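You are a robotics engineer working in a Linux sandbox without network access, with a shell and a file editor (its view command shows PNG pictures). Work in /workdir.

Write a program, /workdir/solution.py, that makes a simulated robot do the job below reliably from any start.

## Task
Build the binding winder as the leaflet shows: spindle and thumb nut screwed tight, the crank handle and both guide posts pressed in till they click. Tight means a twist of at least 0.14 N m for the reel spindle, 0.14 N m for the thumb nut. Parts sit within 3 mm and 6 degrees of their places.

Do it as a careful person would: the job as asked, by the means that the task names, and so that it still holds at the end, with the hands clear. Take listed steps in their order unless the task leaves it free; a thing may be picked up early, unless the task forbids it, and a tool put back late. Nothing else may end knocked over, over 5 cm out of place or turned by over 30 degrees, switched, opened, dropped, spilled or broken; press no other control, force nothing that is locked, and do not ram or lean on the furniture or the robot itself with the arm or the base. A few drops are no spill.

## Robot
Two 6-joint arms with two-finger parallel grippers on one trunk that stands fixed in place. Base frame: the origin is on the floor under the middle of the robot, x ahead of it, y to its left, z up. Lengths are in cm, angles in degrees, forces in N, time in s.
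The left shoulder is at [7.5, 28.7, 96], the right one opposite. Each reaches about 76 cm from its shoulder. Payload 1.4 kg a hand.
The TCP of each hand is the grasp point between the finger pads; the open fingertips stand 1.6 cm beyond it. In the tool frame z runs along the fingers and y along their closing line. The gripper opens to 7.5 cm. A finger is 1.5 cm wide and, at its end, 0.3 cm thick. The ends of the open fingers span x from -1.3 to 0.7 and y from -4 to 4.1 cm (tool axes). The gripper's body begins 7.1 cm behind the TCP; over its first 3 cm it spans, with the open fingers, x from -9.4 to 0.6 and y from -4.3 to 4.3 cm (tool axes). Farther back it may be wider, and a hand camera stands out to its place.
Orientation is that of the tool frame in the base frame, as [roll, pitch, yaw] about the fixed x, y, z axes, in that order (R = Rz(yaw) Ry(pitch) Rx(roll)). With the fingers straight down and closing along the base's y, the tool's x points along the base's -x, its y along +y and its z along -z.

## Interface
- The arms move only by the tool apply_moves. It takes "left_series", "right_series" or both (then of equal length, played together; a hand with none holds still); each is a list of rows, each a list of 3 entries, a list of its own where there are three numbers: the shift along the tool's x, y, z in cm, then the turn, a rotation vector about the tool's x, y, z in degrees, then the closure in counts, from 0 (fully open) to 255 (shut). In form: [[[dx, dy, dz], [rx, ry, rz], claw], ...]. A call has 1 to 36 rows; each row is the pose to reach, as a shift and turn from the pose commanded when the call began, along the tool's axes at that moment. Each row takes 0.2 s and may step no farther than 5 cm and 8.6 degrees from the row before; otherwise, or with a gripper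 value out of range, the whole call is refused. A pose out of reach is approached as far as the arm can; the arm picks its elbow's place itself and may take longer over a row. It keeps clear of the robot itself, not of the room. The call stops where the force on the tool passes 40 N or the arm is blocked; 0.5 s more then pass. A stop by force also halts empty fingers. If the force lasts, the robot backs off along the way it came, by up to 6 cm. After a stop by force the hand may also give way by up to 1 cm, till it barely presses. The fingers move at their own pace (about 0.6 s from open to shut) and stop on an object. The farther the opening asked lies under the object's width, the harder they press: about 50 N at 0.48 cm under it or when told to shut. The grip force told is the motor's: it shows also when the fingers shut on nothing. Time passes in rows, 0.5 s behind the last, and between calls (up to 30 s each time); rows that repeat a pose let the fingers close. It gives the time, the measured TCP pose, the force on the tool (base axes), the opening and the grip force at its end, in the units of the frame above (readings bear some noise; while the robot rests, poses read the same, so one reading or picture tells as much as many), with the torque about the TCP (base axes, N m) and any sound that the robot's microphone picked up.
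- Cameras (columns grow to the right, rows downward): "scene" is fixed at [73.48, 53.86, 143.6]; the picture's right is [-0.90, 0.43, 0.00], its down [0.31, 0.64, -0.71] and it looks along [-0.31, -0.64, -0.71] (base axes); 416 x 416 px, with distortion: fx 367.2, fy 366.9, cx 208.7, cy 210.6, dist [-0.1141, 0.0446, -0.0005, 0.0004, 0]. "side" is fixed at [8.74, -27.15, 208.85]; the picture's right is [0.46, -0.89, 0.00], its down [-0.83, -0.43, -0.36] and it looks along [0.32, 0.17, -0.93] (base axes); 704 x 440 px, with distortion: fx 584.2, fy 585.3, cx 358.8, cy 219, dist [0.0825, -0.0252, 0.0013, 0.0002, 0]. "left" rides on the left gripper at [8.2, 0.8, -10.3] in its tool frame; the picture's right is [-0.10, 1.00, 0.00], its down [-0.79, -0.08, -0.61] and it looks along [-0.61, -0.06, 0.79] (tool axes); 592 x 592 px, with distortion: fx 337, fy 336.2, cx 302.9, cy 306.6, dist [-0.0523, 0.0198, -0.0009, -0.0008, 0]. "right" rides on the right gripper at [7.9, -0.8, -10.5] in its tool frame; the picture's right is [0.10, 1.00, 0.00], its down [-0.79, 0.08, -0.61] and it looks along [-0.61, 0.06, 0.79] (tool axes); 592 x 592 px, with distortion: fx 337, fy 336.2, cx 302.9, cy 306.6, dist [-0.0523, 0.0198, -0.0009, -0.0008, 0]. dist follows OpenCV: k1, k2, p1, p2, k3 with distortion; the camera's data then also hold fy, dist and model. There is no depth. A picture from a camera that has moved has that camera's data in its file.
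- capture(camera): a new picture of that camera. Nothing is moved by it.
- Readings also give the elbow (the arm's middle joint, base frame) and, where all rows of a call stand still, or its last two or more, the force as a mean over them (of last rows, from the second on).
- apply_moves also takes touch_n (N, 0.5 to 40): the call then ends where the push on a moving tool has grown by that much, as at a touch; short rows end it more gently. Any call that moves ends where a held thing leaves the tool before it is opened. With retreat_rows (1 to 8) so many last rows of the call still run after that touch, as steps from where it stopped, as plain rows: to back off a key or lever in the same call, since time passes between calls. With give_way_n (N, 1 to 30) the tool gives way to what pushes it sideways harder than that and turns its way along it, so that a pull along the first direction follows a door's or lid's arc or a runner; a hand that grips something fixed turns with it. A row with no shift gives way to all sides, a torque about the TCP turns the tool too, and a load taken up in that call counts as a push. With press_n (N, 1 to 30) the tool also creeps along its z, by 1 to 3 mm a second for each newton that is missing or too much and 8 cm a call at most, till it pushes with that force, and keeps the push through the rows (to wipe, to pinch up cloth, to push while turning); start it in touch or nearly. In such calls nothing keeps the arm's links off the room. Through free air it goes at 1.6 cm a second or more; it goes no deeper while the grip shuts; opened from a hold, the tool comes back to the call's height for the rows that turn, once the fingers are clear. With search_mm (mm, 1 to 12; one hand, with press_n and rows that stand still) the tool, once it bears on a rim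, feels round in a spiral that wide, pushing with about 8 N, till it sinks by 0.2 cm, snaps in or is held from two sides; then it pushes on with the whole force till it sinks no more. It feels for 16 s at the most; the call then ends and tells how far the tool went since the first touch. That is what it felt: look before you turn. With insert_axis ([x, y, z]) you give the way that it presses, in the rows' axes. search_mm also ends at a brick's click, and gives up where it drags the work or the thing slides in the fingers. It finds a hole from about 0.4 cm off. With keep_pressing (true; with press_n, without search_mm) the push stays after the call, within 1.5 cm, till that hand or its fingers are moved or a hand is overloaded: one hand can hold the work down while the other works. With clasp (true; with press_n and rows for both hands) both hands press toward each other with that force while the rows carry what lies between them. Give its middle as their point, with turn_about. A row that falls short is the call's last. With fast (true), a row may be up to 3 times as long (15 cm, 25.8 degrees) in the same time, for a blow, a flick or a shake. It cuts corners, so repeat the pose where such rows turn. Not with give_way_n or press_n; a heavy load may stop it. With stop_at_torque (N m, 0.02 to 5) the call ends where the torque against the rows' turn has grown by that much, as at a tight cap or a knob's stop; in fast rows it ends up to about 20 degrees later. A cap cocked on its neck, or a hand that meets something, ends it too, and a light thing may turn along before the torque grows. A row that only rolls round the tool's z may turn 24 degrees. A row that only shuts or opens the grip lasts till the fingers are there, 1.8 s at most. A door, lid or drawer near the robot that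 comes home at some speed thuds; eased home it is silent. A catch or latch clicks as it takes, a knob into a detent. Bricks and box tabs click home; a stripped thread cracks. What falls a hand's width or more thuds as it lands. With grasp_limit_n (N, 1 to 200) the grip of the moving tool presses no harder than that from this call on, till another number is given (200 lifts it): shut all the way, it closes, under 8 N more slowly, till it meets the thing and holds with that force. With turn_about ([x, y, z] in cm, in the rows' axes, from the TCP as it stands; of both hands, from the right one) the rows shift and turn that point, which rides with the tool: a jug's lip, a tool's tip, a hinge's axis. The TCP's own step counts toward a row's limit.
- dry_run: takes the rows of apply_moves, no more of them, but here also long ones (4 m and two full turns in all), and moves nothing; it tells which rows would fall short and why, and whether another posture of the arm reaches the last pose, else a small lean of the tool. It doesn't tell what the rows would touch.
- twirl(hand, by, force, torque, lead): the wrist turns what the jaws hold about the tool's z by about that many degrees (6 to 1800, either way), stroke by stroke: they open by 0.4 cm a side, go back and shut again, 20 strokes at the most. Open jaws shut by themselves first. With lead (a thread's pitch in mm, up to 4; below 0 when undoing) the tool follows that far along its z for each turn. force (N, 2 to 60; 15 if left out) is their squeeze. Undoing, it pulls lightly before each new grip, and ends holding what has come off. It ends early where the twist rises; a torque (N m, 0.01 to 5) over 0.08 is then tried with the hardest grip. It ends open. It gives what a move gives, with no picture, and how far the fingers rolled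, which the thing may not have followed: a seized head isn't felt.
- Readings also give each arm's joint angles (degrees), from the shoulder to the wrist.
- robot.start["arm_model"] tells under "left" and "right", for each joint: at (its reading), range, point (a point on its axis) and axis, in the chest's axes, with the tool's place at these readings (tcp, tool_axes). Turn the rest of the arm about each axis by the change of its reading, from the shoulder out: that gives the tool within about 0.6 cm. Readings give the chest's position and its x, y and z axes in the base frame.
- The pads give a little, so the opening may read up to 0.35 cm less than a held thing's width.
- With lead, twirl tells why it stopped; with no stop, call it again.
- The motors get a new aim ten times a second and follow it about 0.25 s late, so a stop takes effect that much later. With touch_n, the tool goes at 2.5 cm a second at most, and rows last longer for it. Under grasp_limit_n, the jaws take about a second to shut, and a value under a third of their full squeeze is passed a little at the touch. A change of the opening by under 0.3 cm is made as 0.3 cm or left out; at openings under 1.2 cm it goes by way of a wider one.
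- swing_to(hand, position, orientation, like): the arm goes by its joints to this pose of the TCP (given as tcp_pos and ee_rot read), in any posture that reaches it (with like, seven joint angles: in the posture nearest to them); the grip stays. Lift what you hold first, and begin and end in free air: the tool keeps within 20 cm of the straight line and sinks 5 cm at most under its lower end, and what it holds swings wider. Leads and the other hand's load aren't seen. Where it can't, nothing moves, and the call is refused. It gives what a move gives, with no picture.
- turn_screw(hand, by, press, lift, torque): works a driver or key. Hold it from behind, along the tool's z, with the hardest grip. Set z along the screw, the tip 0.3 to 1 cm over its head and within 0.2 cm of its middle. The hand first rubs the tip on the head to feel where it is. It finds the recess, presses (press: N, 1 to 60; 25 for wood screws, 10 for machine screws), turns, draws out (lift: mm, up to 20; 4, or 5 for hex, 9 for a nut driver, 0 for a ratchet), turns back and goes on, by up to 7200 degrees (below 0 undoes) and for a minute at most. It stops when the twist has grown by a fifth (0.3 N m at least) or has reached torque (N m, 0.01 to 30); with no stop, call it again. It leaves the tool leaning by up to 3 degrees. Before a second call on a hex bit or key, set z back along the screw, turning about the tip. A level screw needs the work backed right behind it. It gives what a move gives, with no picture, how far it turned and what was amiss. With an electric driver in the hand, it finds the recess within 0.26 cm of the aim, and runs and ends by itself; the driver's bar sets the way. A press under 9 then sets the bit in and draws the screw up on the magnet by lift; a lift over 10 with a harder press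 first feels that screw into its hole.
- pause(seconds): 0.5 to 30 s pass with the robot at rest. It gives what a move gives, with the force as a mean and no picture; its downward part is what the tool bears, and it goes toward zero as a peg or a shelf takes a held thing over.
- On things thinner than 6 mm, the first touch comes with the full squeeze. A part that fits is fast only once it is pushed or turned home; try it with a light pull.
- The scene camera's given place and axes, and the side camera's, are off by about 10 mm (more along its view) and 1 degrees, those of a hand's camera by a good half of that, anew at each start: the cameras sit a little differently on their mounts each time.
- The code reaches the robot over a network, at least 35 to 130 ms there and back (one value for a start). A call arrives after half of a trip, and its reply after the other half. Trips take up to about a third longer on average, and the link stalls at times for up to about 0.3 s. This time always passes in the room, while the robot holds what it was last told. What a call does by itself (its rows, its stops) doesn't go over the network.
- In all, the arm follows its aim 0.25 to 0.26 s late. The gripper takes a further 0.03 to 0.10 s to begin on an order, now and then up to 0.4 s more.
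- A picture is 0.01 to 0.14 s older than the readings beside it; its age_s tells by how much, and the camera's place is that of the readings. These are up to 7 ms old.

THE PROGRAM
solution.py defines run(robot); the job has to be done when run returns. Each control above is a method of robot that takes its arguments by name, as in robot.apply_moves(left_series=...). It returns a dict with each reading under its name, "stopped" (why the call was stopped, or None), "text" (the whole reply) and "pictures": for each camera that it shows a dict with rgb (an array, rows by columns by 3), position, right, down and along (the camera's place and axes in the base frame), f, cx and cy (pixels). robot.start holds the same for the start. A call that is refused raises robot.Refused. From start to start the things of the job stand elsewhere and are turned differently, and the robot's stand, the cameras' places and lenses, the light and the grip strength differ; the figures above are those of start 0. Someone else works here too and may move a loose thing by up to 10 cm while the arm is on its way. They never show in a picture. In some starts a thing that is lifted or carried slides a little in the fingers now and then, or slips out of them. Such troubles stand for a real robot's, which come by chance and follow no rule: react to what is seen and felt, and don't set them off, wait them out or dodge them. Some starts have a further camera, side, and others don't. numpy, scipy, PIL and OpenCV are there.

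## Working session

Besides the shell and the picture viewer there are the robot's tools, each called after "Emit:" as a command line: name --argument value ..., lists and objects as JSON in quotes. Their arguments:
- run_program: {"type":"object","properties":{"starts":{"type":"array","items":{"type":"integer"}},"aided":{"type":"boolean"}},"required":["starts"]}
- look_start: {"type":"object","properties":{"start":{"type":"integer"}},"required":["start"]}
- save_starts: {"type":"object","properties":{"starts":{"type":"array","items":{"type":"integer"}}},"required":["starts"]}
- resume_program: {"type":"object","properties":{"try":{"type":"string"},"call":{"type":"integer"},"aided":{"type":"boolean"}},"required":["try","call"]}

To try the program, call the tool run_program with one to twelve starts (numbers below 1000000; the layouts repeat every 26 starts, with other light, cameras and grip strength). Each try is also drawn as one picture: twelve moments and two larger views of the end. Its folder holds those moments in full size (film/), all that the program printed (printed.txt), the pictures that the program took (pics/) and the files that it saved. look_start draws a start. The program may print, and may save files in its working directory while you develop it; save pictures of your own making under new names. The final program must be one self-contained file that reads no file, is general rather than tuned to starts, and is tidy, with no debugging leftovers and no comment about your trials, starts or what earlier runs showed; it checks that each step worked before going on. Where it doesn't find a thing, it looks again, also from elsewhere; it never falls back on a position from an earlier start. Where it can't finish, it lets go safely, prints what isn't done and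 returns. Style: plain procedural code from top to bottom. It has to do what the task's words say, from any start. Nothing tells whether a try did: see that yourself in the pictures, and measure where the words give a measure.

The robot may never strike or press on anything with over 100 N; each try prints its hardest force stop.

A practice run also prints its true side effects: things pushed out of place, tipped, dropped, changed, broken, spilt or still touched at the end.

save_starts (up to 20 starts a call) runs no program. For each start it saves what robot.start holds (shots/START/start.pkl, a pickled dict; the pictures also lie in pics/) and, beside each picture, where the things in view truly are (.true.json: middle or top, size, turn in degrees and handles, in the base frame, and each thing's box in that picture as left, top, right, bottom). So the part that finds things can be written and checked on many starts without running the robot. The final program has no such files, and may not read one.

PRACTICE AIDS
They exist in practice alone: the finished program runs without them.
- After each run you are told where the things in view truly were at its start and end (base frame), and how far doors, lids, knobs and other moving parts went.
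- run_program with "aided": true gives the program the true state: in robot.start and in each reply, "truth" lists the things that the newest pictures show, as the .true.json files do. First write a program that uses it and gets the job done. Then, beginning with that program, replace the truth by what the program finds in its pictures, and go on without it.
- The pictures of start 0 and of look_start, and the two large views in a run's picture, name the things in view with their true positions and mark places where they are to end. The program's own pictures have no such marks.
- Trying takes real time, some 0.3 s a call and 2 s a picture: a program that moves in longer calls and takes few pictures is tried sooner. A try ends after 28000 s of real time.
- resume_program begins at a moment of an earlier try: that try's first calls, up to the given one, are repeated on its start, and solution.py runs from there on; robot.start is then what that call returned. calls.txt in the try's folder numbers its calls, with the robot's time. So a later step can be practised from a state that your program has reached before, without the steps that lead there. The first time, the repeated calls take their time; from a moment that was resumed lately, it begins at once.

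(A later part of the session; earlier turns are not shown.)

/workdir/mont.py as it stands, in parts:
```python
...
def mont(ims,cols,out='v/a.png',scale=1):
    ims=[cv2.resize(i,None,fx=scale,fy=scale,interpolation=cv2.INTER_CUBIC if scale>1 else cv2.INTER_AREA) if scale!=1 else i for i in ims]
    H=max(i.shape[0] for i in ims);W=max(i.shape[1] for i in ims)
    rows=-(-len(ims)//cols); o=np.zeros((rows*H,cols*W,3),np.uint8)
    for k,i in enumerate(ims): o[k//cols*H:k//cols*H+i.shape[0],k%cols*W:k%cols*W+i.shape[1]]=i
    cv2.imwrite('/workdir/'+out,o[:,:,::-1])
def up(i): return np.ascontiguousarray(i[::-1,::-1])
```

Emit:
run_program --starts '[194,195,196,197,198,199,200,201,202,203,204,205]' --aided false

```text
start 194: the program ran to its end; ended at 1634 s after 581 calls; force stops 0; side effects: none; picture: runs/056_start194/film.png
truly, at the start (base frame, cm): spacer ring middle [37.7, 26.3, 74.7], turned -137.0 degrees; teal reel flange middle [53.4, 28.9, 75.1], turned 120.0 degrees; pink binding roll middle [29.6, 0.9, 77.2], turned -78.0 degrees; cream reel flange middle [48.1, -37.2, 75.5], turned -116.0 degrees; reel spindle middle [59.4, -4.4, 75.5], turned -5.0 degrees; thumb nut middle [27.0, -19.8, 75.0], turned -50.0 degrees; crank handle middle [36.0, -42.7, 74.8], turned -45.0 degrees; guide post middle [33.2, -22.3, 80.3], turned -90.0 degrees; guide post middle [33.2, -26.5, 80.3], turned -90.0 degrees; post block middle [33.2, -26.5, 75.2], turned -90.0 degrees; blue class mat middle [43.2, -3.0, 74.1], turned -90.0 degrees; winder base middle [46.7, -3.0, 76.3], turned -90.0 degrees
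truly, at the end (base frame, cm): spacer ring middle [46.7, -7.5, 79.5], turned -93.0 degrees; teal reel flange middle [46.7, -7.4, 80.7], turned 74.0 degrees; pink binding roll middle [46.6, -7.4, 83.2], turned -115.0 degrees; cream reel flange middle [46.6, -7.5, 86.5], turned -91.0 degrees; reel spindle middle [46.7, -7.5, 83.1], turned 137.0 degrees; thumb nut middle [46.7, -7.5, 88.6], turned -9.0 degrees; crank handle middle [46.5, -12.0, 88.5], turned -120.0 degrees; guide post middle [49.2, 3.0, 81.4], turned -60.0 degrees; guide post middle [44.2, 7.0, 81.4], turned -61.0 degrees; post block middle [33.4, -26.5, 75.2], turned -91.0 degrees
The winder is built.

start 195: the program ran to its end; ended at 1595 s after 593 calls; force stops 0; side effects: none; picture: runs/056_start195/film.png
truly, at the start (base frame, cm): spacer ring middle [27.9, 28.0, 74.7], turned -148.0 degrees; teal reel flange middle [54.2, 34.5, 75.1], turned -90.0 degrees; pink binding roll middle [33.3, 13.9, 77.2], turned 72.0 degrees; cream reel flange middle [45.5, -12.8, 75.5], turned 12.0 degrees; reel spindle middle [58.3, -17.0, 75.4], turned 42.0 degrees; thumb nut middle [35.1, -25.6, 75.0], turned 45.0 degrees; crank handle middle [31.0, -19.6, 75.1], turned -20.0 degrees; guide post middle [33.2, -7.3, 80.3], turned -90.0 degrees; guide post middle [33.2, -11.5, 80.3], turned -90.0 degrees; post block middle [33.2, -11.5, 75.2], turned -90.0 degrees; blue class mat middle [43.2, 12.0, 74.1], turned -90.0 degrees; winder base middle [46.7, 12.0, 76.3], turned -90.0 degrees
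truly, at the end (base frame, cm): spacer ring middle [46.7, 7.5, 79.5], turned -69.0 degrees; teal reel flange middle [46.6, 7.5, 80.7], turned -112.0 degrees; pink binding roll middle [46.6, 7.5, 83.2], turned 68.0 degrees; cream reel flange middle [46.6, 7.5, 86.5], turned -92.0 degrees; reel spindle middle [46.6, 7.4, 83.1], turned -169.0 degrees; thumb nut middle [46.6, 7.4, 88.6], turned 94.0 degrees; crank handle middle [46.4, 3.0, 88.5], turned -59.0 degrees; guide post middle [44.2, 22.0, 81.4], turned -50.0 degrees; guide post middle [49.2, 17.9, 81.4], turned -50.0 degrees; post block middle [33.2, -11.4, 75.2], turned -90.0 degrees
The winder is built.

start 196: the program ran to its end; ended at 1575 s after 592 calls; force stops 0; side effects: none; picture: runs/056_start196/film.png
truly, at the start (base frame, cm): spacer ring middle [33.1, 10.2, 74.7], turned -15.0 degrees; teal reel flange middle [53.8, 16.0, 75.1], turned -156.0 degrees; pink binding roll middle [31.9, 18.1, 77.2], turned 148.0 degrees; cream reel flange middle [51.0, -42.1, 75.5], turned -26.0 degrees; reel spindle middle [37.8, -14.1, 75.5], turned -71.0 degrees; thumb nut middle [62.3, -15.8, 75.0], turned 76.0 degrees; crank handle middle [34.3, -23.4, 75.2], turned 26.0 degrees; guide post middle [38.2, -27.3, 80.3], turned -90.0 degrees; guide post middle [38.2, -31.5, 80.3], turned -90.0 degrees; post block middle [38.2, -31.5, 75.2], turned -90.0 degrees; blue class mat middle [48.2, -8.0, 74.1], turned -90.0 degrees; winder base middle [51.7, -8.0, 76.3], turned -90.0 degrees
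truly, at the end (base frame, cm): spacer ring middle [51.5, -12.5, 79.5], turned -46.0 degrees; teal reel flange middle [51.6, -12.4, 80.7], turned -176.0 degrees; pink binding roll middle [51.6, -12.5, 83.2], turned 101.0 degrees; cream reel flange middle [51.5, -12.5, 86.5], turned -91.0 degrees; reel spindle middle [51.6, -12.5, 83.1], turned -109.0 degrees; thumb nut middle [51.6, -12.5, 88.6], turned 39.0 degrees; crank handle middle [51.4, -17.0, 88.5], turned -134.0 degrees; guide post middle [54.2, -2.0, 81.4], turned -61.0 degrees; guide post middle [49.2, 2.0, 81.4], turned -51.0 degrees; post block middle [38.4, -31.5, 75.2], turned -91.0 degrees
The winder is built.

start 197: the program ran to its end; ended at 1703 s after 599 calls; force stops 0; side effects: none; picture: runs/056_start197/film.png
truly, at the start (base frame, cm): spacer ring middle [38.2, 22.3, 74.7], turned -141.0 degrees; teal reel flange middle [62.2, 37.8, 75.1], turned -175.0 degrees; pink binding roll middle [63.7, 20.0, 77.2], turned 94.0 degrees; cream reel flange middle [51.6, -26.1, 75.5], turned -8.0 degrees; reel spindle middle [29.9, -13.9, 75.1], turned -176.0 degrees; thumb nut middle [40.8, 3.0, 75.0], turned 131.0 degrees; crank handle middle [62.3, -11.1, 75.1], turned -25.0 degrees; guide post middle [38.2, -12.3, 80.3], turned -90.0 degrees; guide post middle [38.2, -16.5, 80.3], turned -90.0 degrees; post block middle [38.2, -16.5, 75.2], turned -90.0 degrees; blue class mat middle [48.2, 7.0, 74.1], turned -90.0 degrees; winder base middle [51.7, 7.0, 76.3], turned -90.0 degrees
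truly, at the end (base frame, cm): spacer ring middle [51.5, 2.2, 79.5], turned -166.0 degrees; teal reel flange middle [51.4, 2.3, 80.7], turned 142.0 degrees; pink binding roll middle [51.5, 2.3, 83.2], turned 71.0 degrees; cream reel flange middle [51.5, 2.3, 86.5], turned -91.0 degrees; reel spindle middle [51.5, 2.3, 83.1], turned -164.0 degrees; thumb nut middle [51.5, 2.3, 88.6], turned 138.0 degrees; crank handle middle [51.3, -2.2, 88.5], turned -133.0 degrees; guide post middle [54.2, 12.7, 81.4], turned -52.0 degrees; guide post middle [49.2, 16.8, 81.4], turned -60.0 degrees; post block middle [38.2, -16.6, 75.2], turned -90.0 degrees
The winder is built.

start 198: the program ran to its end; ended at 1881 s after 726 calls; force stops 0; side effects: none; picture: runs/056_start198/film.png
truly, at the start (base frame, cm): spacer ring middle [48.5, 32.1, 74.7], turned -48.0 degrees; teal reel flange middle [65.1, 33.0, 75.1], turned -107.0 degrees; pink binding roll middle [37.6, 1.8, 77.2], turned -169.0 degrees; cream reel flange middle [59.1, -31.9, 75.5], turned 96.0 degrees; reel spindle middle [66.9, -18.2, 75.5], turned 19.0 degrees; thumb nut middle [36.4, -12.2, 75.0], turned 104.0 degrees; crank handle middle [37.0, -7.5, 75.1], turned 166.0 degrees; guide post middle [43.2, -17.3, 80.3], turned -90.0 degrees; guide post middle [43.2, -21.5, 80.3], turned -90.0 degrees; post block middle [43.2, -21.5, 75.2], turned -90.0 degrees; blue class mat middle [53.2, 2.0, 74.1], turned -90.0 degrees; winder base middle [56.7, 2.0, 76.3], turned -90.0 degrees
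truly, at the end (base frame, cm): spacer ring middle [56.6, -2.6, 79.5], turned -86.0 degrees; teal reel flange middle [56.6, -2.6, 80.7], turned -151.0 degrees; pink binding roll middle [56.6, -2.6, 83.2], turned 178.0 degrees; cream reel flange middle [56.6, -2.7, 86.5], turned -93.0 degrees; reel spindle middle [56.6, -2.7, 83.1], turned 95.0 degrees; thumb nut middle [56.6, -2.7, 88.6], turned 113.0 degrees; crank handle middle [56.4, -7.2, 88.5], turned -164.0 degrees; guide post middle [59.2, 7.8, 81.4], turned -58.0 degrees; guide post middle [54.2, 11.8, 81.4], turned -58.0 degrees; post block middle [43.2, -21.3, 75.2], turned -89.0 degrees
The winder is built.

start 199: the program ran to its end; ended at 1825 s after 678 calls; force stops 0; side effects: none; picture: runs/056_start199/film.png
truly, at the start (base frame, cm): spacer ring middle [26.9, 11.7, 74.7], turned 108.0 degrees; teal reel flange middle [29.6, 31.4, 75.1], turned -154.0 degrees; pink binding roll middle [27.7, 3.5, 77.2], turned -92.0 degrees; cream reel flange middle [46.2, -23.5, 75.5], turned -90.0 degrees; reel spindle middle [30.5, -27.1, 75.5], turned 64.0 degrees; thumb nut middle [56.6, -23.7, 75.0], turned -25.0 degrees; crank handle middle [33.6, -8.7, 75.8], turned 71.0 degrees; guide post middle [33.2, -12.3, 80.3], turned -90.0 degrees; guide post middle [33.2, -16.5, 80.3], turned -90.0 degrees; post block middle [33.2, -16.5, 75.2], turned -90.0 degrees; blue class mat middle [43.2, 7.0, 74.1], turned -90.0 degrees; winder base middle [46.7, 7.0, 76.3], turned -90.0 degrees
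truly, at the end (base frame, cm): spacer ring middle [46.4, 2.6, 79.5], turned 150.0 degrees; teal reel flange middle [46.4, 2.6, 80.7], turned 60.0 degrees; pink binding roll middle [46.4, 2.6, 83.2], turned -59.0 degrees; cream reel flange middle [46.4, 2.6, 86.5], turned -96.0 degrees; reel spindle middle [46.4, 2.6, 83.1], turned 165.0 degrees; thumb nut middle [46.4, 2.6, 88.6], turned -2.0 degrees; crank handle middle [46.0, -1.9, 88.5], turned -88.0 degrees; guide post middle [44.2, 17.1, 81.4], turned -52.0 degrees; guide post middle [49.1, 13.0, 81.4], turned -41.0 degrees; post block middle [33.4, -16.4, 75.2], turned -91.0 degrees
The winder is built.

start 200: the program ran to its end; ended at 1753 s after 632 calls; force stops 0; side effects: none; picture: runs/056_start200/film.png
truly, at the start (base frame, cm): spacer ring middle [46.3, 10.7, 74.7], turned -41.0 degrees; teal reel flange middle [68.3, 34.8, 75.1], turned 107.0 degrees; pink binding roll middle [52.2, 33.9, 77.2], turned 104.0 degrees; cream reel flange middle [64.1, -24.2, 75.5], turned -16.0 degrees; reel spindle middle [45.2, 3.9, 75.5], turned -132.0 degrees; thumb nut middle [46.7, -1.8, 75.0], turned 161.0 degrees; crank handle middle [42.5, -11.8, 75.1], turned -42.0 degrees; guide post middle [48.2, -12.3, 80.3], turned -90.0 degrees; guide post middle [48.2, -16.5, 80.3], turned -90.0 degrees; blue class mat middle [58.2, 7.0, 74.1], turned -90.0 degrees; winder base middle [61.7, 7.0, 76.3], turned -90.0 degrees; post block middle [48.2, -16.5, 75.2], turned -90.0 degrees
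truly, at the end (base frame, cm): spacer ring middle [61.5, 2.4, 79.5], turned -53.0 degrees; teal reel flange middle [61.5, 2.3, 80.7], turned 50.0 degrees; pink binding roll middle [61.5, 2.3, 83.2], turned 69.0 degrees; cream reel flange middle [61.4, 2.3, 86.5], turned -92.0 degrees; reel spindle middle [61.5, 2.3, 83.1], turned 156.0 degrees; thumb nut middle [61.5, 2.3, 88.6], turned 169.0 degrees; crank handle middle [61.3, -2.2, 88.5], turned -139.0 degrees; guide post middle [64.2, 12.7, 81.4], turned -62.0 degrees; guide post middle [59.3, 16.9, 81.4], turned -50.0 degrees
The winder is built.

start 201: the program ran to its end; ended at 1629 s after 575 calls; force stops 0; side effects: none; picture: runs/056_start201/film.png
truly, at the start (base frame, cm): spacer ring middle [29.2, -12.3, 74.7], turned 66.0 degrees; teal reel flange middle [54.9, 28.5, 75.1], turned -150.0 degrees; pink binding roll middle [49.4, 15.4, 77.2], turned 12.0 degrees; cream reel flange middle [49.8, -32.9, 75.5], turned -18.0 degrees; reel spindle middle [33.9, -2.9, 75.5], turned 128.0 degrees; thumb nut middle [31.5, 8.4, 75.0], turned -54.0 degrees; crank handle middle [27.8, -38.5, 75.1], turned -66.0 degrees; guide post middle [33.2, -22.3, 80.3], turned -90.0 degrees; guide post middle [33.2, -26.5, 80.3], turned -90.0 degrees; post block middle [33.2, -26.5, 75.2], turned -90.0 degrees; blue class mat middle [43.2, -3.0, 74.1], turned -90.0 degrees; winder base middle [46.7, -3.0, 76.3], turned -90.0 degrees
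truly, at the end (base frame, cm): spacer ring middle [46.6, -7.5, 79.5], turned 86.0 degrees; teal reel flange middle [46.6, -7.4, 80.7], turned 167.0 degrees; pink binding roll middle [46.6, -7.4, 83.2], turned -12.0 degrees; cream reel flange middle [46.6, -7.5, 86.5], turned -90.0 degrees; reel spindle middle [46.6, -7.5, 83.1], turned 77.0 degrees; thumb nut middle [46.6, -7.5, 88.6], turned -87.0 degrees; crank handle middle [46.6, -12.0, 88.5], turned -83.0 degrees; guide post middle [49.2, 3.0, 81.4], turned -60.0 degrees; guide post middle [44.2, 7.0, 81.4], turned -60.0 degrees; post block middle [33.3, -26.5, 75.2], turned -90.0 degrees
The winder is built.

start 202: the program ran to its end; ended at 1789 s after 655 calls; force stops 0; side effects: none; picture: runs/056_start202/film.png
truly, at the start (base frame, cm): spacer ring middle [45.5, 20.7, 74.7], turned -93.0 degrees; teal reel flange middle [56.1, 21.5, 75.1], turned -90.0 degrees; pink binding roll middle [35.8, 2.8, 77.2], turned -19.0 degrees; cream reel flange middle [50.5, -37.8, 75.5], turned -161.0 degrees; reel spindle middle [62.0, -31.6, 75.5], turned 112.0 degrees; thumb nut middle [44.1, -22.5, 75.0], turned 123.0 degrees; crank handle middle [32.8, -7.1, 75.1], turned 58.0 degrees; guide post middle [38.2, -22.3, 80.3], turned -90.0 degrees; guide post middle [38.2, -26.5, 80.3], turned -90.0 degrees; post block middle [38.2, -26.5, 75.2], turned -90.0 degrees; blue class mat middle [48.2, -3.0, 74.1], turned -90.0 degrees; winder base middle [51.7, -3.0, 76.3], turned -90.0 degrees
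truly, at the end (base frame, cm): spacer ring middle [51.7, -7.5, 79.5], turned -117.0 degrees; teal reel flange middle [51.7, -7.5, 80.7], turned -122.0 degrees; pink binding roll middle [51.7, -7.5, 83.2], turned -42.0 degrees; cream reel flange middle [51.6, -7.6, 86.5], turned -90.0 degrees; reel spindle middle [51.7, -7.5, 83.1], turned 98.0 degrees; thumb nut middle [51.7, -7.5, 88.6], turned -46.0 degrees; crank handle middle [51.7, -12.1, 88.5], turned -75.0 degrees; guide post middle [54.2, 3.0, 81.4], turned -70.0 degrees; guide post middle [49.2, 7.0, 81.4], turned -61.0 degrees; post block middle [38.6, -26.5, 75.2], turned -90.0 degrees
The winder is built.

start 203: the program ran to its end; ended at 1561 s after 580 calls; force stops 0; side effects: none; picture: runs/056_start203/film.png
truly, at the start (base frame, cm): spacer ring middle [39.3, 26.3, 74.7], turned 16.0 degrees; teal reel flange middle [63.0, 27.8, 75.1], turned 178.0 degrees; pink binding roll middle [32.9, -2.9, 77.2], turned -64.0 degrees; cream reel flange middle [48.0, -37.9, 75.5], turned -4.0 degrees; reel spindle middle [35.4, -16.2, 75.5], turned 45.0 degrees; thumb nut middle [55.0, -19.8, 75.0], turned 51.0 degrees; crank handle middle [31.5, -35.1, 75.1], turned 106.0 degrees; guide post middle [38.2, -22.3, 80.3], turned -90.0 degrees; guide post middle [38.2, -26.5, 80.3], turned -90.0 degrees; post block middle [38.2, -26.5, 75.2], turned -90.0 degrees; blue class mat middle [48.2, -3.0, 74.1], turned -90.0 degrees; winder base middle [51.7, -3.0, 76.3], turned -90.0 degrees
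truly, at the end (base frame, cm): spacer ring middle [51.5, -7.4, 79.5], turned 23.0 degrees; teal reel flange middle [51.5, -7.4, 80.7], turned 134.0 degrees; pink binding roll middle [51.5, -7.4, 83.2], turned -88.0 degrees; cream reel flange middle [51.5, -7.4, 86.5], turned -91.0 degrees; reel spindle middle [51.5, -7.4, 83.1], turned 137.0 degrees; thumb nut middle [51.5, -7.4, 88.6], turned 40.0 degrees; crank handle middle [51.5, -11.9, 88.5], turned -147.0 degrees; guide post middle [49.2, 7.1, 81.4], turned -60.0 degrees; guide post middle [54.1, 3.0, 81.4], turned -61.0 degrees; post block middle [38.4, -26.5, 75.2], turned -89.0 degrees
The winder is built.

start 204: the program ran to its end; ended at 1728 s after 603 calls; force stops 0; side effects: none; picture: runs/056_start204/film.png
truly, at the start (base frame, cm): spacer ring middle [36.2, -10.4, 74.7], turned 131.0 degrees; teal reel flange middle [64.2, 19.5, 75.1], turned -90.0 degrees; pink binding roll middle [41.1, 9.1, 77.2], turned 15.0 degrees; cream reel flange middle [56.2, -33.5, 75.5], turned -90.0 degrees; reel spindle middle [43.0, -16.2, 75.5], turned -116.0 degrees; thumb nut middle [69.4, -27.3, 75.0], turned -25.0 degrees; crank handle middle [52.0, -24.0, 75.1], turned -100.0 degrees; guide post middle [43.2, -22.3, 80.3], turned -90.0 degrees; guide post middle [43.2, -26.5, 80.3], turned -90.0 degrees; post block middle [43.2, -26.5, 75.2], turned -90.0 degrees; blue class mat middle [53.2, -3.0, 74.1], turned -90.0 degrees; winder base middle [56.7, -3.0, 76.3], turned -90.0 degrees
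truly, at the end (base frame, cm): spacer ring middle [56.6, -7.6, 79.5], turned 142.0 degrees; teal reel flange middle [56.7, -7.6, 80.7], turned -129.0 degrees; pink binding roll middle [56.7, -7.5, 83.2], turned -27.0 degrees; cream reel flange middle [56.6, -7.5, 86.5], turned -107.0 degrees; reel spindle middle [56.6, -7.6, 83.1], turned 104.0 degrees; thumb nut middle [56.6, -7.6, 88.6], turned -20.0 degrees; crank handle middle [73.1, -24.3, 74.9], turned 16.0 degrees; guide post middle [43.2, -22.3, 80.3], turned -90.0 degrees; guide post middle [43.2, -26.5, 80.3], turned -90.0 degrees; post block middle [43.2, -26.5, 75.2], turned -90.0 degrees
Not done: crank, post1, post2 (no hand gets at the crank)

start 205: the program ran to its end; ended at 1588 s after 583 calls; force stops 0; side effects: none; picture: runs/056_start205/film.png
truly, at the start (base frame, cm): spacer ring middle [59.9, 24.6, 74.7], turned 160.0 degrees; teal reel flange middle [60.4, 35.8, 75.1], turned -82.0 degrees; pink binding roll middle [39.5, 6.3, 77.2], turned 166.0 degrees; cream reel flange middle [51.2, -23.5, 75.5], turned -90.0 degrees; reel spindle middle [40.8, -31.6, 75.3], turned 159.0 degrees; thumb nut middle [56.2, -9.8, 75.0], turned 124.0 degrees; crank handle middle [43.1, -10.0, 75.1], turned -132.0 degrees; guide post middle [38.2, -12.3, 80.3], turned -90.0 degrees; guide post middle [38.2, -16.5, 80.3], turned -90.0 degrees; post block middle [38.2, -16.5, 75.2], turned -90.0 degrees; blue class mat middle [48.2, 7.0, 74.1], turned -90.0 degrees; winder base middle [51.7, 7.0, 76.3], turned -90.0 degrees
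truly, at the end (base frame, cm): spacer ring middle [51.6, 2.5, 79.5], turned -171.0 degrees; teal reel flange middle [51.5, 2.6, 80.7], turned -125.0 degrees; pink binding roll middle [51.6, 2.6, 83.2], turned 164.0 degrees; cream reel flange middle [51.6, 2.5, 86.5], turned -91.0 degrees; reel spindle middle [51.6, 2.5, 83.1], turned -162.0 degrees; thumb nut middle [51.6, 2.5, 88.6], turned 146.0 degrees; crank handle middle [51.5, -2.0, 88.5], turned -176.0 degrees; guide post middle [49.1, 17.0, 81.4], turned -60.0 degrees; guide post middle [54.1, 13.0, 81.4], turned -40.0 degrees; post block middle [38.3, -16.4, 75.2], turned -90.0 degrees
The winder is built.
```

View /workdir/runs/056_start204/film.png

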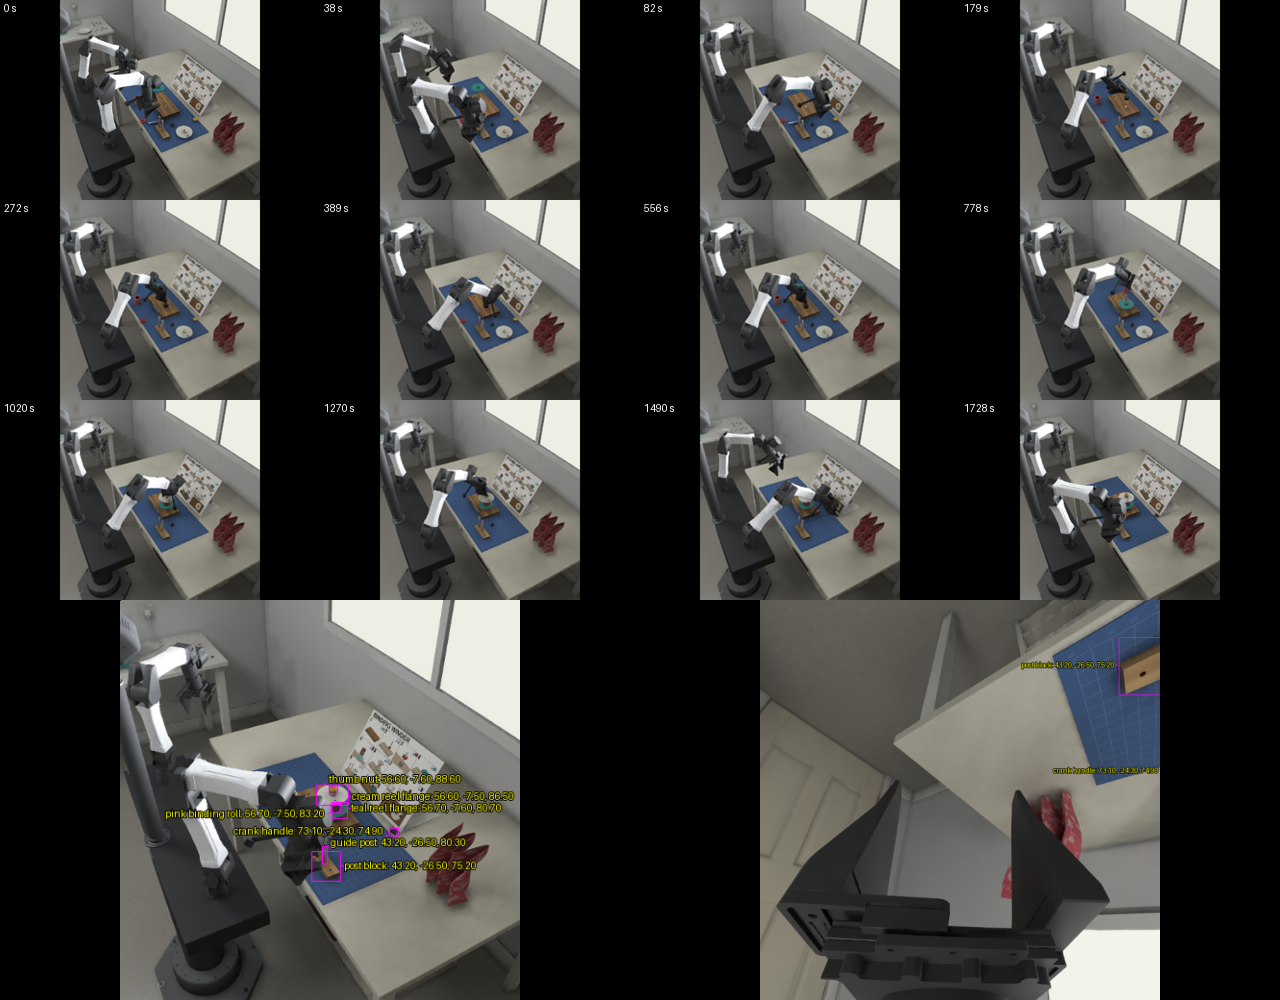

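```bash
cd /workdir; ls runs/056_start204 | head; wc -l runs/056_start204/calls.txt; tail -n 130 runs/056_start204/calls.txt | cut -c1-220; for d in runs/056_*; do echo $d $(grep -c -i "left the tool\|thud" $d/calls.txt); done
```

```text
calls.txt
film
film.png
pics
printed.txt
solution.py
603 runs/056_start204/calls.txt
474 1351.0 s capture
475 1357.6 s apply_moves
476 1357.7 s capture
477 1362.8 s apply_moves
478 1362.8 s capture
479 1367.2 s apply_moves
480 1367.2 s capture
481 1373.6 s apply_moves
482 1377.0 s apply_moves
483 1377.1 s capture
484 1379.5 s apply_moves
485 1380.7 s apply_moves
486 1382.3 s apply_moves
487 1384.4 s apply_moves
488 1384.5 s capture
489 1392.5 s apply_moves
490 1392.6 s capture
491 1394.3 s apply_moves
492 1394.4 s capture
493 1402.1 s apply_moves
494 1402.1 s capture
495 1404.0 s apply_moves
496 1405.3 s apply_moves
497 1406.8 s apply_moves
498 1406.9 s capture
499 1407.0 s capture
500 1413.8 s apply_moves
501 1413.9 s capture
502 1414.0 s capture
503 1417.6 s apply_moves
504 1422.2 s apply_moves
505 1425.6 s apply_moves
506 1426.3 s swing_to
507 1427.7 s apply_moves
508 1430.2 s apply_moves
509 1435.9 s apply_moves
510 1435.9 s capture
511 1439.1 s apply_moves
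512 1439.2 s capture
513 1440.5 s swing_to
514 1442.7 s apply_moves
515 1443.5 s swing_to
516 1445.7 s apply_moves
517 1451.3 s apply_moves
518 1456.3 s apply_moves
519 1461.8 s apply_moves
520 1461.8 s capture
521 1469.0 s apply_moves
522 1469.1 s capture
523 1475.5 s apply_moves
524 1475.6 s capture
525 1481.8 s apply_moves
526 1481.8 s capture
527 1484.7 s apply_moves
528 1484.8 s capture
529 1489.9 s apply_moves
530 1490.0 s capture
531 1493.3 s apply_moves
532 1493.4 s capture
533 1497.8 s swing_to
534 1500.0 s apply_moves
535 1500.8 s swing_to
536 1502.8 s apply_moves
537 1508.4 s apply_moves
538 1514.8 s apply_moves
539 1520.3 s apply_moves
540 1520.4 s capture
541 1527.6 s apply_moves
542 1527.6 s capture
543 1535.7 s apply_moves
544 1536.9 s apply_moves
545 1537.0 s capture
546 1540.3 s apply_moves
547 1540.3 s capture
548 1544.8 s swing_to
549 1546.8 s apply_moves
550 1553.2 s apply_moves
551 1558.6 s apply_moves
552 1558.7 s capture
553 1566.1 s apply_moves
554 1566.1 s capture
555 1574.2 s apply_moves
556 1575.4 s apply_moves
557 1575.5 s capture
558 1578.8 s apply_moves
559 1578.9 s capture
560 1583.4 s swing_to
561 1585.4 s apply_moves
562 1591.7 s apply_moves
563 1597.2 s apply_moves
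564 1597.2 s capture
565 1604.6 s apply_moves
566 1604.6 s capture
567 1612.8 s apply_moves
568 1614.0 s apply_moves
569 1614.0 s capture
570 1617.4 s apply_moves
571 1617.4 s capture
572 1622.0 s swing_to
573 1624.1 s apply_moves
574 1630.5 s apply_moves
575 1636.0 s apply_moves
576 1636.1 s capture
577 1643.3 s apply_moves
578 1643.3 s capture
579 1651.5 s apply_moves
580 1652.5 s apply_moves
581 1652.5 s capture
582 1655.9 s apply_moves
583 1655.9 s capture
584 1660.4 s swing_to
585 1662.4 s apply_moves
586 1668.7 s apply_moves
587 1674.2 s apply_moves
588 1674.2 s capture
589 1681.4 s apply_moves
590 1681.4 s capture
591 1689.6 s apply_moves
592 1690.6 s apply_moves
593 1690.6 s capture
594 1694.1 s apply_moves
595 1694.1 s capture
596 1698.8 s swing_to
597 1700.8 s apply_moves
598 1707.0 s apply_moves
599 1712.5 s apply_moves
600 1712.5 s capture
601 1719.7 s apply_moves
602 1719.8 s capture
603 1727.8 s apply_moves
runs/056_start194 0
runs/056_start195 0
runs/056_start196 0
runs/056_start197 0
runs/056_start198 0
runs/056_start199 0
runs/056_start200 0
runs/056_start201 0
runs/056_start202 0
runs/056_start203 0
runs/056_start204 0
runs/056_start205 0
```

```bash
cd /workdir; ls runs/056_start204/pics | grep png | tail -n 48 | tr '\n' ' '; cat mont.py
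```

```text
406_right.png 506_right.png 508_left.png 511_right.png 527_right.png 529_left.png 531_right.png 533_right.png 536_right.png 541_right.png 543_right.png 545_right.png 547_left.png 551_right.png 552_left.png 555_right.png 556_left.png 564_right.png 566_left.png 574_right.png 576_right.png 578_right.png 580_left.png 582_right.png 585_right.png 587_right.png 595_right.png 597_right.png 600_right.png 602_right.png 607_right.png 609_right.png 613_right.png 615_right.png 620_right.png 622_right.png 625_right.png 627_right.png 632_right.png 634_right.png 637_right.png 639_right.png 645_right.png 647_right.png 650_right.png 652_right.png 657_right.png 659_right.png import cv2,numpy as np,pickle
def load(run,n='log.pkl'):
    import glob
    return pickle.load(open(glob.glob(f'/workdir/runs/{run}*')[0]+'/'+n,'rb'))
def mont(ims,cols,out='v/a.png',scale=1):
    ims=[cv2.resize(i,None,fx=scale,fy=scale,interpolation=cv2.INTER_CUBIC if scale>1 else cv2.INTER_AREA) if scale!=1 else i for i in ims]
    H=max(i.shape[0] for i in ims);W=max(i.shape[1] for i in ims)
    rows=-(-len(ims)//cols); o=np.zeros((rows*H,cols*W,3),np.uint8)
    for k,i in enumerate(ims): o[k//cols*H:k//cols*H+i.shape[0],k%cols*W:k%cols*W+i.shape[1]]=i
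    cv2.imwrite('/workdir/'+out,o[:,:,::-1])
def up(i): return np.ascontiguousarray(i[::-1,::-1])
```

```bash
cd /workdir; python3 - <<'E'
import cv2,numpy as np
from mont import mont,up
n='536_right 541_right 543_right 545_right 547_left 551_right 552_left 555_right 556_left 564_right 566_left 574_right 576_right 585_right 587_right'.split()
ims=[]
for k in n:
    i=up(cv2.imread(f'runs/056_start204/pics/{k}.png')[:,:,::-1]).copy()
    i=cv2.resize(i,(400,400),interpolation=cv2.INTER_AREA)
    cv2.putText(i,k,(5,20),0,.7,(255,255,0),2); ims.append(i)
mont(ims,5)
E
```

```text
(no output)
```

View /workdir/v/a.png

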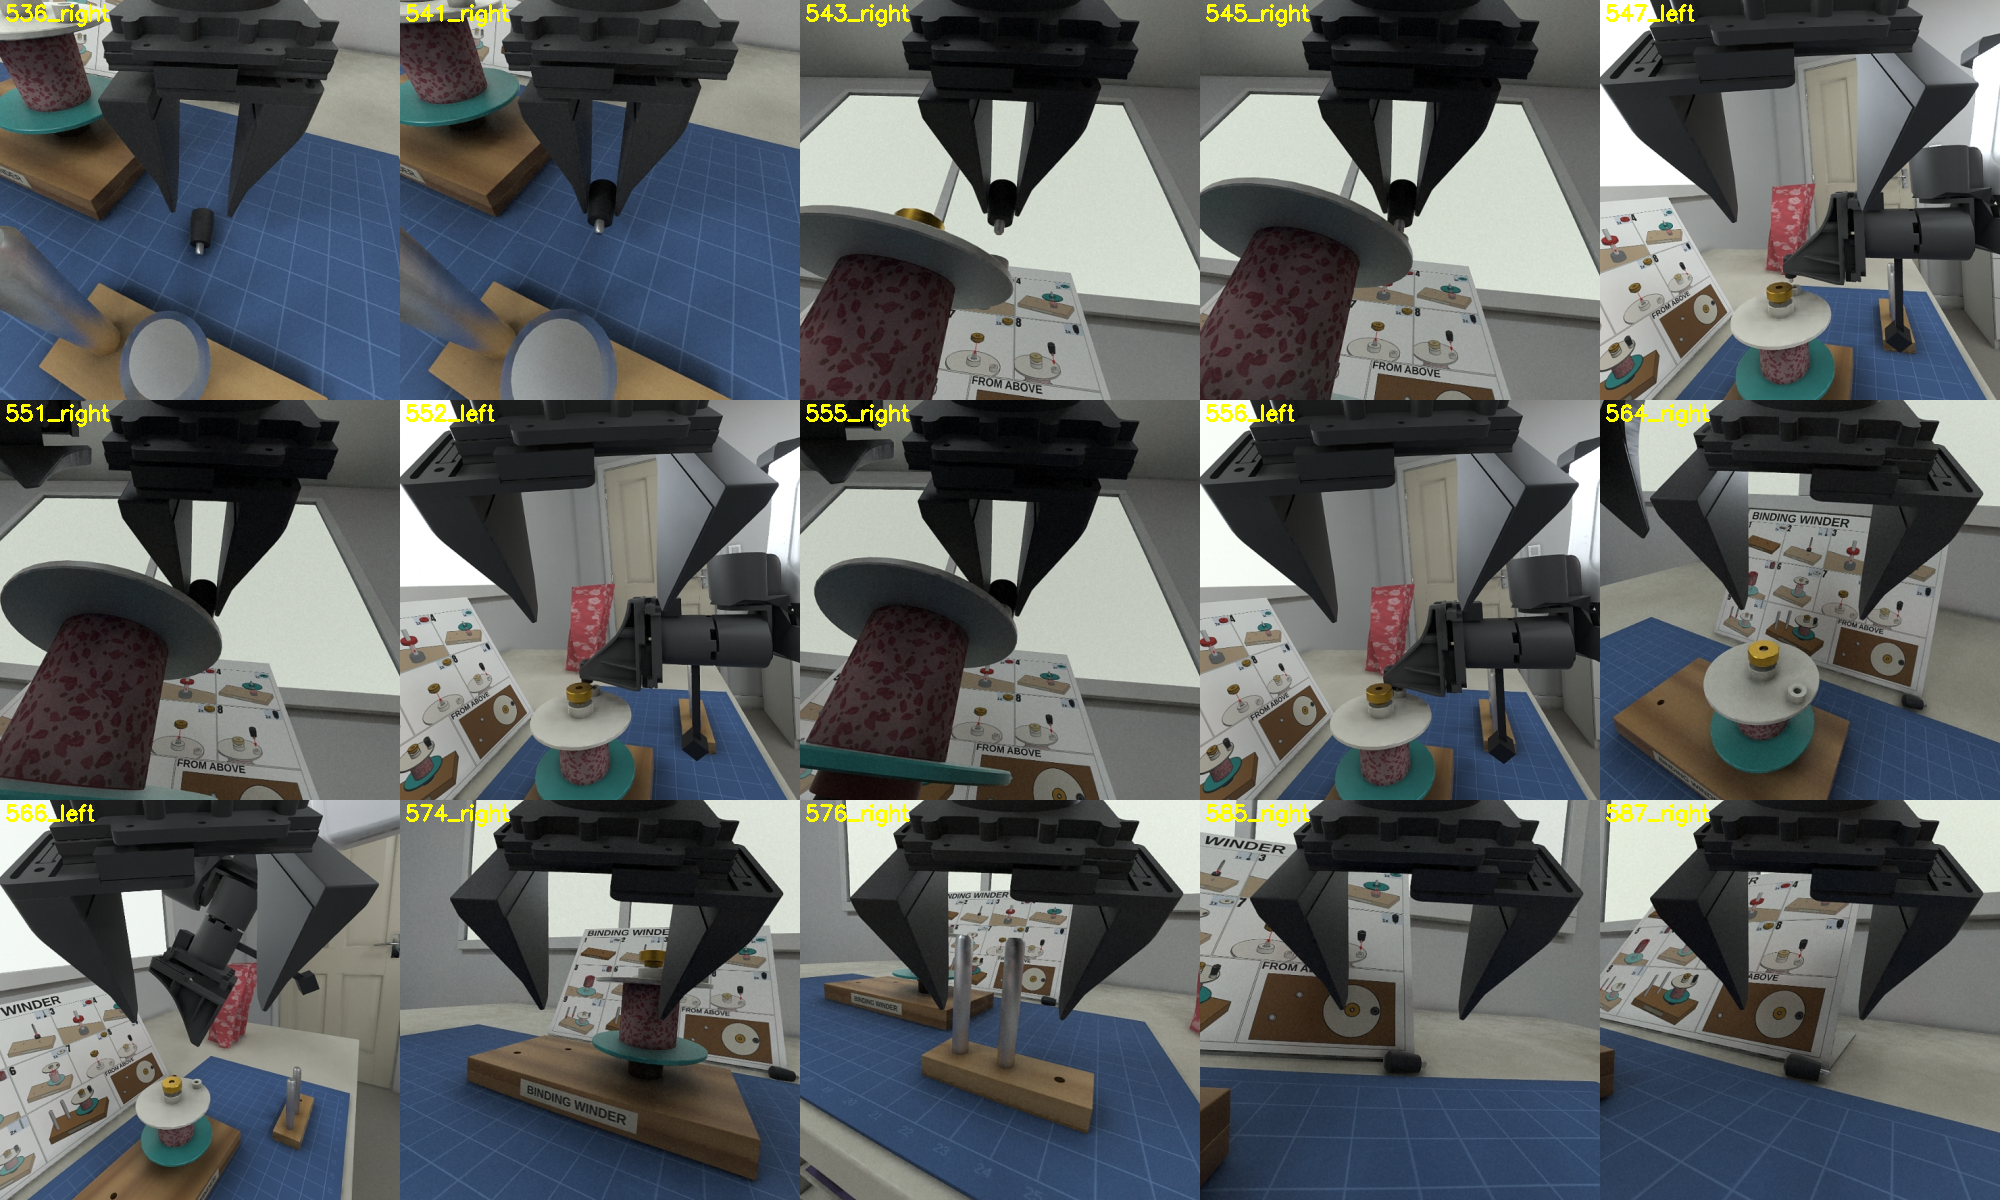

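```bash
cd /workdir; python3 - <<'E'
import cv2,numpy as np
from mont import mont,up
ims=[]
for k,(x,y) in [('547_left',(283,410)),('552_left',(277,420)),('556_left',(277,420)),('543_right',(298,320)),('545_right',(298,320)),('551_right',(298,300)),('555_right',(298,300)),('541_right',(298,300))]:
    i=up(cv2.imread(f'runs/056_start204/pics/{k}.png')[:,:,::-1]).copy()
    i=i[y-50:y+50,x-50:x+50]
    i=(255*(i/255.)**.6).astype(np.uint8)
    i=cv2.resize(i,(500,500),interpolation=cv2.INTER_CUBIC)
    cv2.putText(i,k,(5,20),0,.7,(255,255,0),2); ims.append(i)
mont(ims,4)
E
cat x_dbg.py; cat mk.sh; cat lg.py; cat src/j_fit_on.py | grep -n "note\|checkpoint"
```

```text
import pickle, time, copy, traceback
np.set_printoptions(precision=2, suppress=True, linewidth=170)
LOG, CALLS = [], []
RESUME = None


def strip(v):
    v = copy.copy(v)
    v.smooth = v.rgb = None
    return v


def note(*a, view=None, tag=None, located=False):
    if tag is not None:
        tag.located = located
        tag.call = len(CALLS) + world.call0
        return
    text = ' '.join(('%.2f' % x if isinstance(x, float) else str(x)) for x in a)
    if a[0] in ('TROUBLE',):
        world.troubles = getattr(world, 'troubles', 0) + 1
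        if world.troubles < 10:
            print(len(CALLS) + world.call0, text[8:70], 'EXCEPTION' * ('File' in text))
    views = [] if view is None else view if isinstance(view, list) else [view]
    LOG.append(dict(text=text, call=len(CALLS) + world.call0, clock=world.reply.get('clock'), views=[strip(v) for v in views], things={n: place_of(n) for n in world.things},
                    arm={h: lean_copy(a) for h, a in world.arm.items()}, truth=getattr(world, 'truth', None)))


def lean_copy(a):
    a = copy.copy(a)
    a.sights = []
    return a


class Logged:
    def __init__(s, robot):
        s.robot, s.start, s.Refused = robot, robot.start, robot.Refused

    def __getattr__(s, name):
        def call(**kw):
            r = getattr(s.robot, name)(**kw)
            if 'truth' in r:
                world.truth = r['truth']
            CALLS.append(dict(name=name, kw={k: v for k, v in kw.items() if 'series' not in k}, hand=[h for h in HANDS if h + '_series' in kw],
                              reply={k: v for k, v in r.items() if k not in ('pictures', 'text')}, aim={h: a.aim for h, a in world.arm.items()},
                              held={h: a.held for h, a in world.arm.items()}))
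            return r
        return call


def checkpoint(name):
    d = {k: v for k, v in vars(world).items() if k not in ('robot',)}
    d['call0'] = len(CALLS) + world.call0
    pickle.dump(d, open('cp_%s_%d.pkl' % (name, d['call0']), 'wb'))
    finish()


def finish():
    pickle.dump(dict(log=LOG, calls=CALLS, call0=world.call0, arm=world.arm, mat=world.mat, things=world.things), open('log.pkl', 'wb'))


real_run = run


def run(robot):
    world.call0 = 0
    try:
        if RESUME:
            vars(world).update(pickle.load(open('/workdir/runs/' + RESUME + '.pkl', 'rb')))
            world.robot = Logged(robot)
            resumed()
        else:
            real_run(Logged(robot))
    except Exception:
        print(traceback.format_exc()[-600:])
    finally:
        finish()


def resumed():
    if holder(world.to_do[0]):
        works(check_grips)
        print(persist(7, do_step, world.to_do[0]), world.upset)
        return
    build()
    print(world.to_do, world.upset)
    persist(3, clear_hands)
#!/bin/bash
# usage: mk.sh [extra files]  -> solution.py ; core.py is the same without extras
cd /workdir; cat src/*.py > core.py; cat src/*.py "$@" > solution.py; python3 -c "import ast;ast.parse(open('solution.py').read())"
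import re,cv2,glob,sys,pickle,os,numpy as np,core as c
from mont import mont
np.set_printoptions(precision=2, suppress=True, linewidth=170)
c.note=lambda *a,**k:None
W=c.world
NM={'winder base':'base','post block':'block','reel spindle':'spindle','spacer ring':'spacer','teal reel flange':'teal','pink binding roll':'roll','cream reel flange':'cream','thumb nut':'nut','crank handle':'crank','guide post':'post'}
def rd(run):
    if '_' in run and 'start' not in run: run=run.replace('_','_start')+'/'
    d=sorted(glob.glob(f'/workdir/runs/{run}*' if run[-1]!='/' else f'/workdir/runs/{run}'))[-1]; L=pickle.load(open(d+'/log.pkl','rb')); W.mat=L['mat']; W.unseen=0; W.arm=L['arm']; W.things=L['things']; L['dir']=d; W.dir=d
    fs=sorted((f for f in glob.glob(d+'/pics/*.png') if '/000_' not in f),key=lambda f:int(os.path.basename(f).split('_')[0])); ks=[k for k,cl in enumerate(L['calls'],L['call0']+1) if cl['name']=='capture']
    if len(fs)!=len(ks): print('pics',len(fs),len(ks))
    W.files=dict(zip(ks,fs))
    return L
def full(v):
    if v.rgb is None:
        v.rgb=cv2.imread(W.files[v.call])[:,:,::-1].copy(); v.smooth=cv2.GaussianBlur(v.rgb.astype(np.float32),(0,0),1.0)
    return v
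def at(e):
    for a in e['arm'].values(): a.__dict__.setdefault('shunned',[])
    W.arm=e['arm']; W.things=dict(e['things']); return [full(v) for v in e['views']]
def tru(t,n):
    return [(*x['centre'],x['yaw'],x['tilt']) for x in t or [] if NM.get(x['name'])==n.rstrip('12')]
def drawn(v,names,centre=None,half=None,size=600):
    if centre is None: m=np.array([296,296.]); r=296
    else: m=c.project(v,centre); r=half*v.K[0,0]/c.norm(centre-v.T[:3,3])
    s=size/2/r; M=np.array([[-s,0,size/2+s*m[0]],[0,-s,size/2+s*m[1]]]); o=cv2.warpAffine(v.rgb,M,(size,size),flags=cv2.INTER_CUBIC if s>1 else cv2.INTER_AREA)
    for n in names:
        T=W.things[n]
        for h,a in W.arm.items():
            if a.held==n: T=v.hands[h][0]@a.grip
        for p in c.visible_edges(v,n,T)[1]: cv2.circle(o,tuple(np.rint((M@[*p,1])*16).astype(int).tolist()),12,(0,255,0),-1,cv2.LINE_AA,4)
    return o
def name_in(e): return next((x for x in e['text'].split() if x in e['things']),None)
def pics(L,calls,cols=4,half=None,size=400,draw=True):
    ims=[]; seen=set()
    for e in L['log'][::-1]:
        if e['call'] in calls and e['views']:
            n=name_in(e)
            for v in at(e)[::-1]:
                if v.call in seen: continue
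                seen.add(v.call)
                o=drawn(v,list(W.things) if draw else [],None if not half else c.middle_of(n,W.things[n]),half,size); cv2.putText(o,f"{v.call} {e['text'][:24]}",(4,14),0,.5,(255,255,0),1); ims.append(o)
    mont(ims[::-1],cols)
def text(L,a,b,skip=(),only=None):
    for e in L['log']:
        w=e['text'].split()[0]
        if a<=e['call']<=b and w not in skip and (not only or w in only):
            n=name_in(e); t=tru(e['truth'],n) if n else []
            print(e['call'],re.sub(r'(?<![0-9])0\.','.',' '.join(e['text'].split())[:130].replace('[ ','[').replace(' ]',']')),*(['T(%.1f %.1f %.1f %d %d)'%x for x in t] if w not in('plan','at','base','carrier') else []))
if __name__=='__main__':
    L=rd(sys.argv[1]); m=sys.argv[2]
    if m=='t': text(L,int(sys.argv[3]),int(sys.argv[4]),*( [(),sys.argv[5][1:].split(',')] if len(sys.argv)>5 and sys.argv[5][0]=='+' else [sys.argv[5].split(',')] if len(sys.argv)>5 else []))
    if m=='p': pics(L,[int(x) for x in sys.argv[3].split(',')],int(sys.argv[4]),float(sys.argv[5]) or None,int(sys.argv[6]),len(sys.argv)<8)
    if m=='r':
        ims=[]
        for k in sys.argv[3].split(','):
            f=W.files[int(k)]; s=int(sys.argv[5]); o=cv2.resize(cv2.imread(f)[::-1,::-1,::-1],(s,s),interpolation=cv2.INTER_AREA); cv2.putText(o,k,(4,14),0,.5,(255,255,0),1); ims.append(o)
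        mont(ims,int(sys.argv[4]))
    if m=='c':
        last=None
        for k,cl in enumerate(L['calls'],L['call0']+1):
            r=cl['reply']
            if int(sys.argv[3])<=k<=int(sys.argv[4]):
                h=(cl['hand'] or [cl['kw'].get('hand')])[0]
                print(k,cl['name'][:5],h and h[0],r.get('clock'),r.get(f'{h}_tcp_pos',''),r.get(f'{h}_finger_gap',''),r.get('stopped') or '',r.get('heard',''),*[tru(r.get('truth'),n) for n in sys.argv[5:]])
23:    note("carrier socket", share, angles[scores.argmax()], gap_between(T, turns[scores.argmax()])[3:])
31:    note("base", share, gap_between(T, world.things["base"]), [v.located for v in views])
61:    note("inspect", name, most - .03, np.array(offset(name)), view=views)
101:        note("rim", name, rim, radius, np.array(offset(name)), world.arm[hand].force)
116:            note("jam", name, height, np.array(offset(name)), world.arm[hand].force)
140:        note("home", name, np.array(offset(name)))
155:        note("press", name, force, world.clicked, np.array(offset(name)))
```

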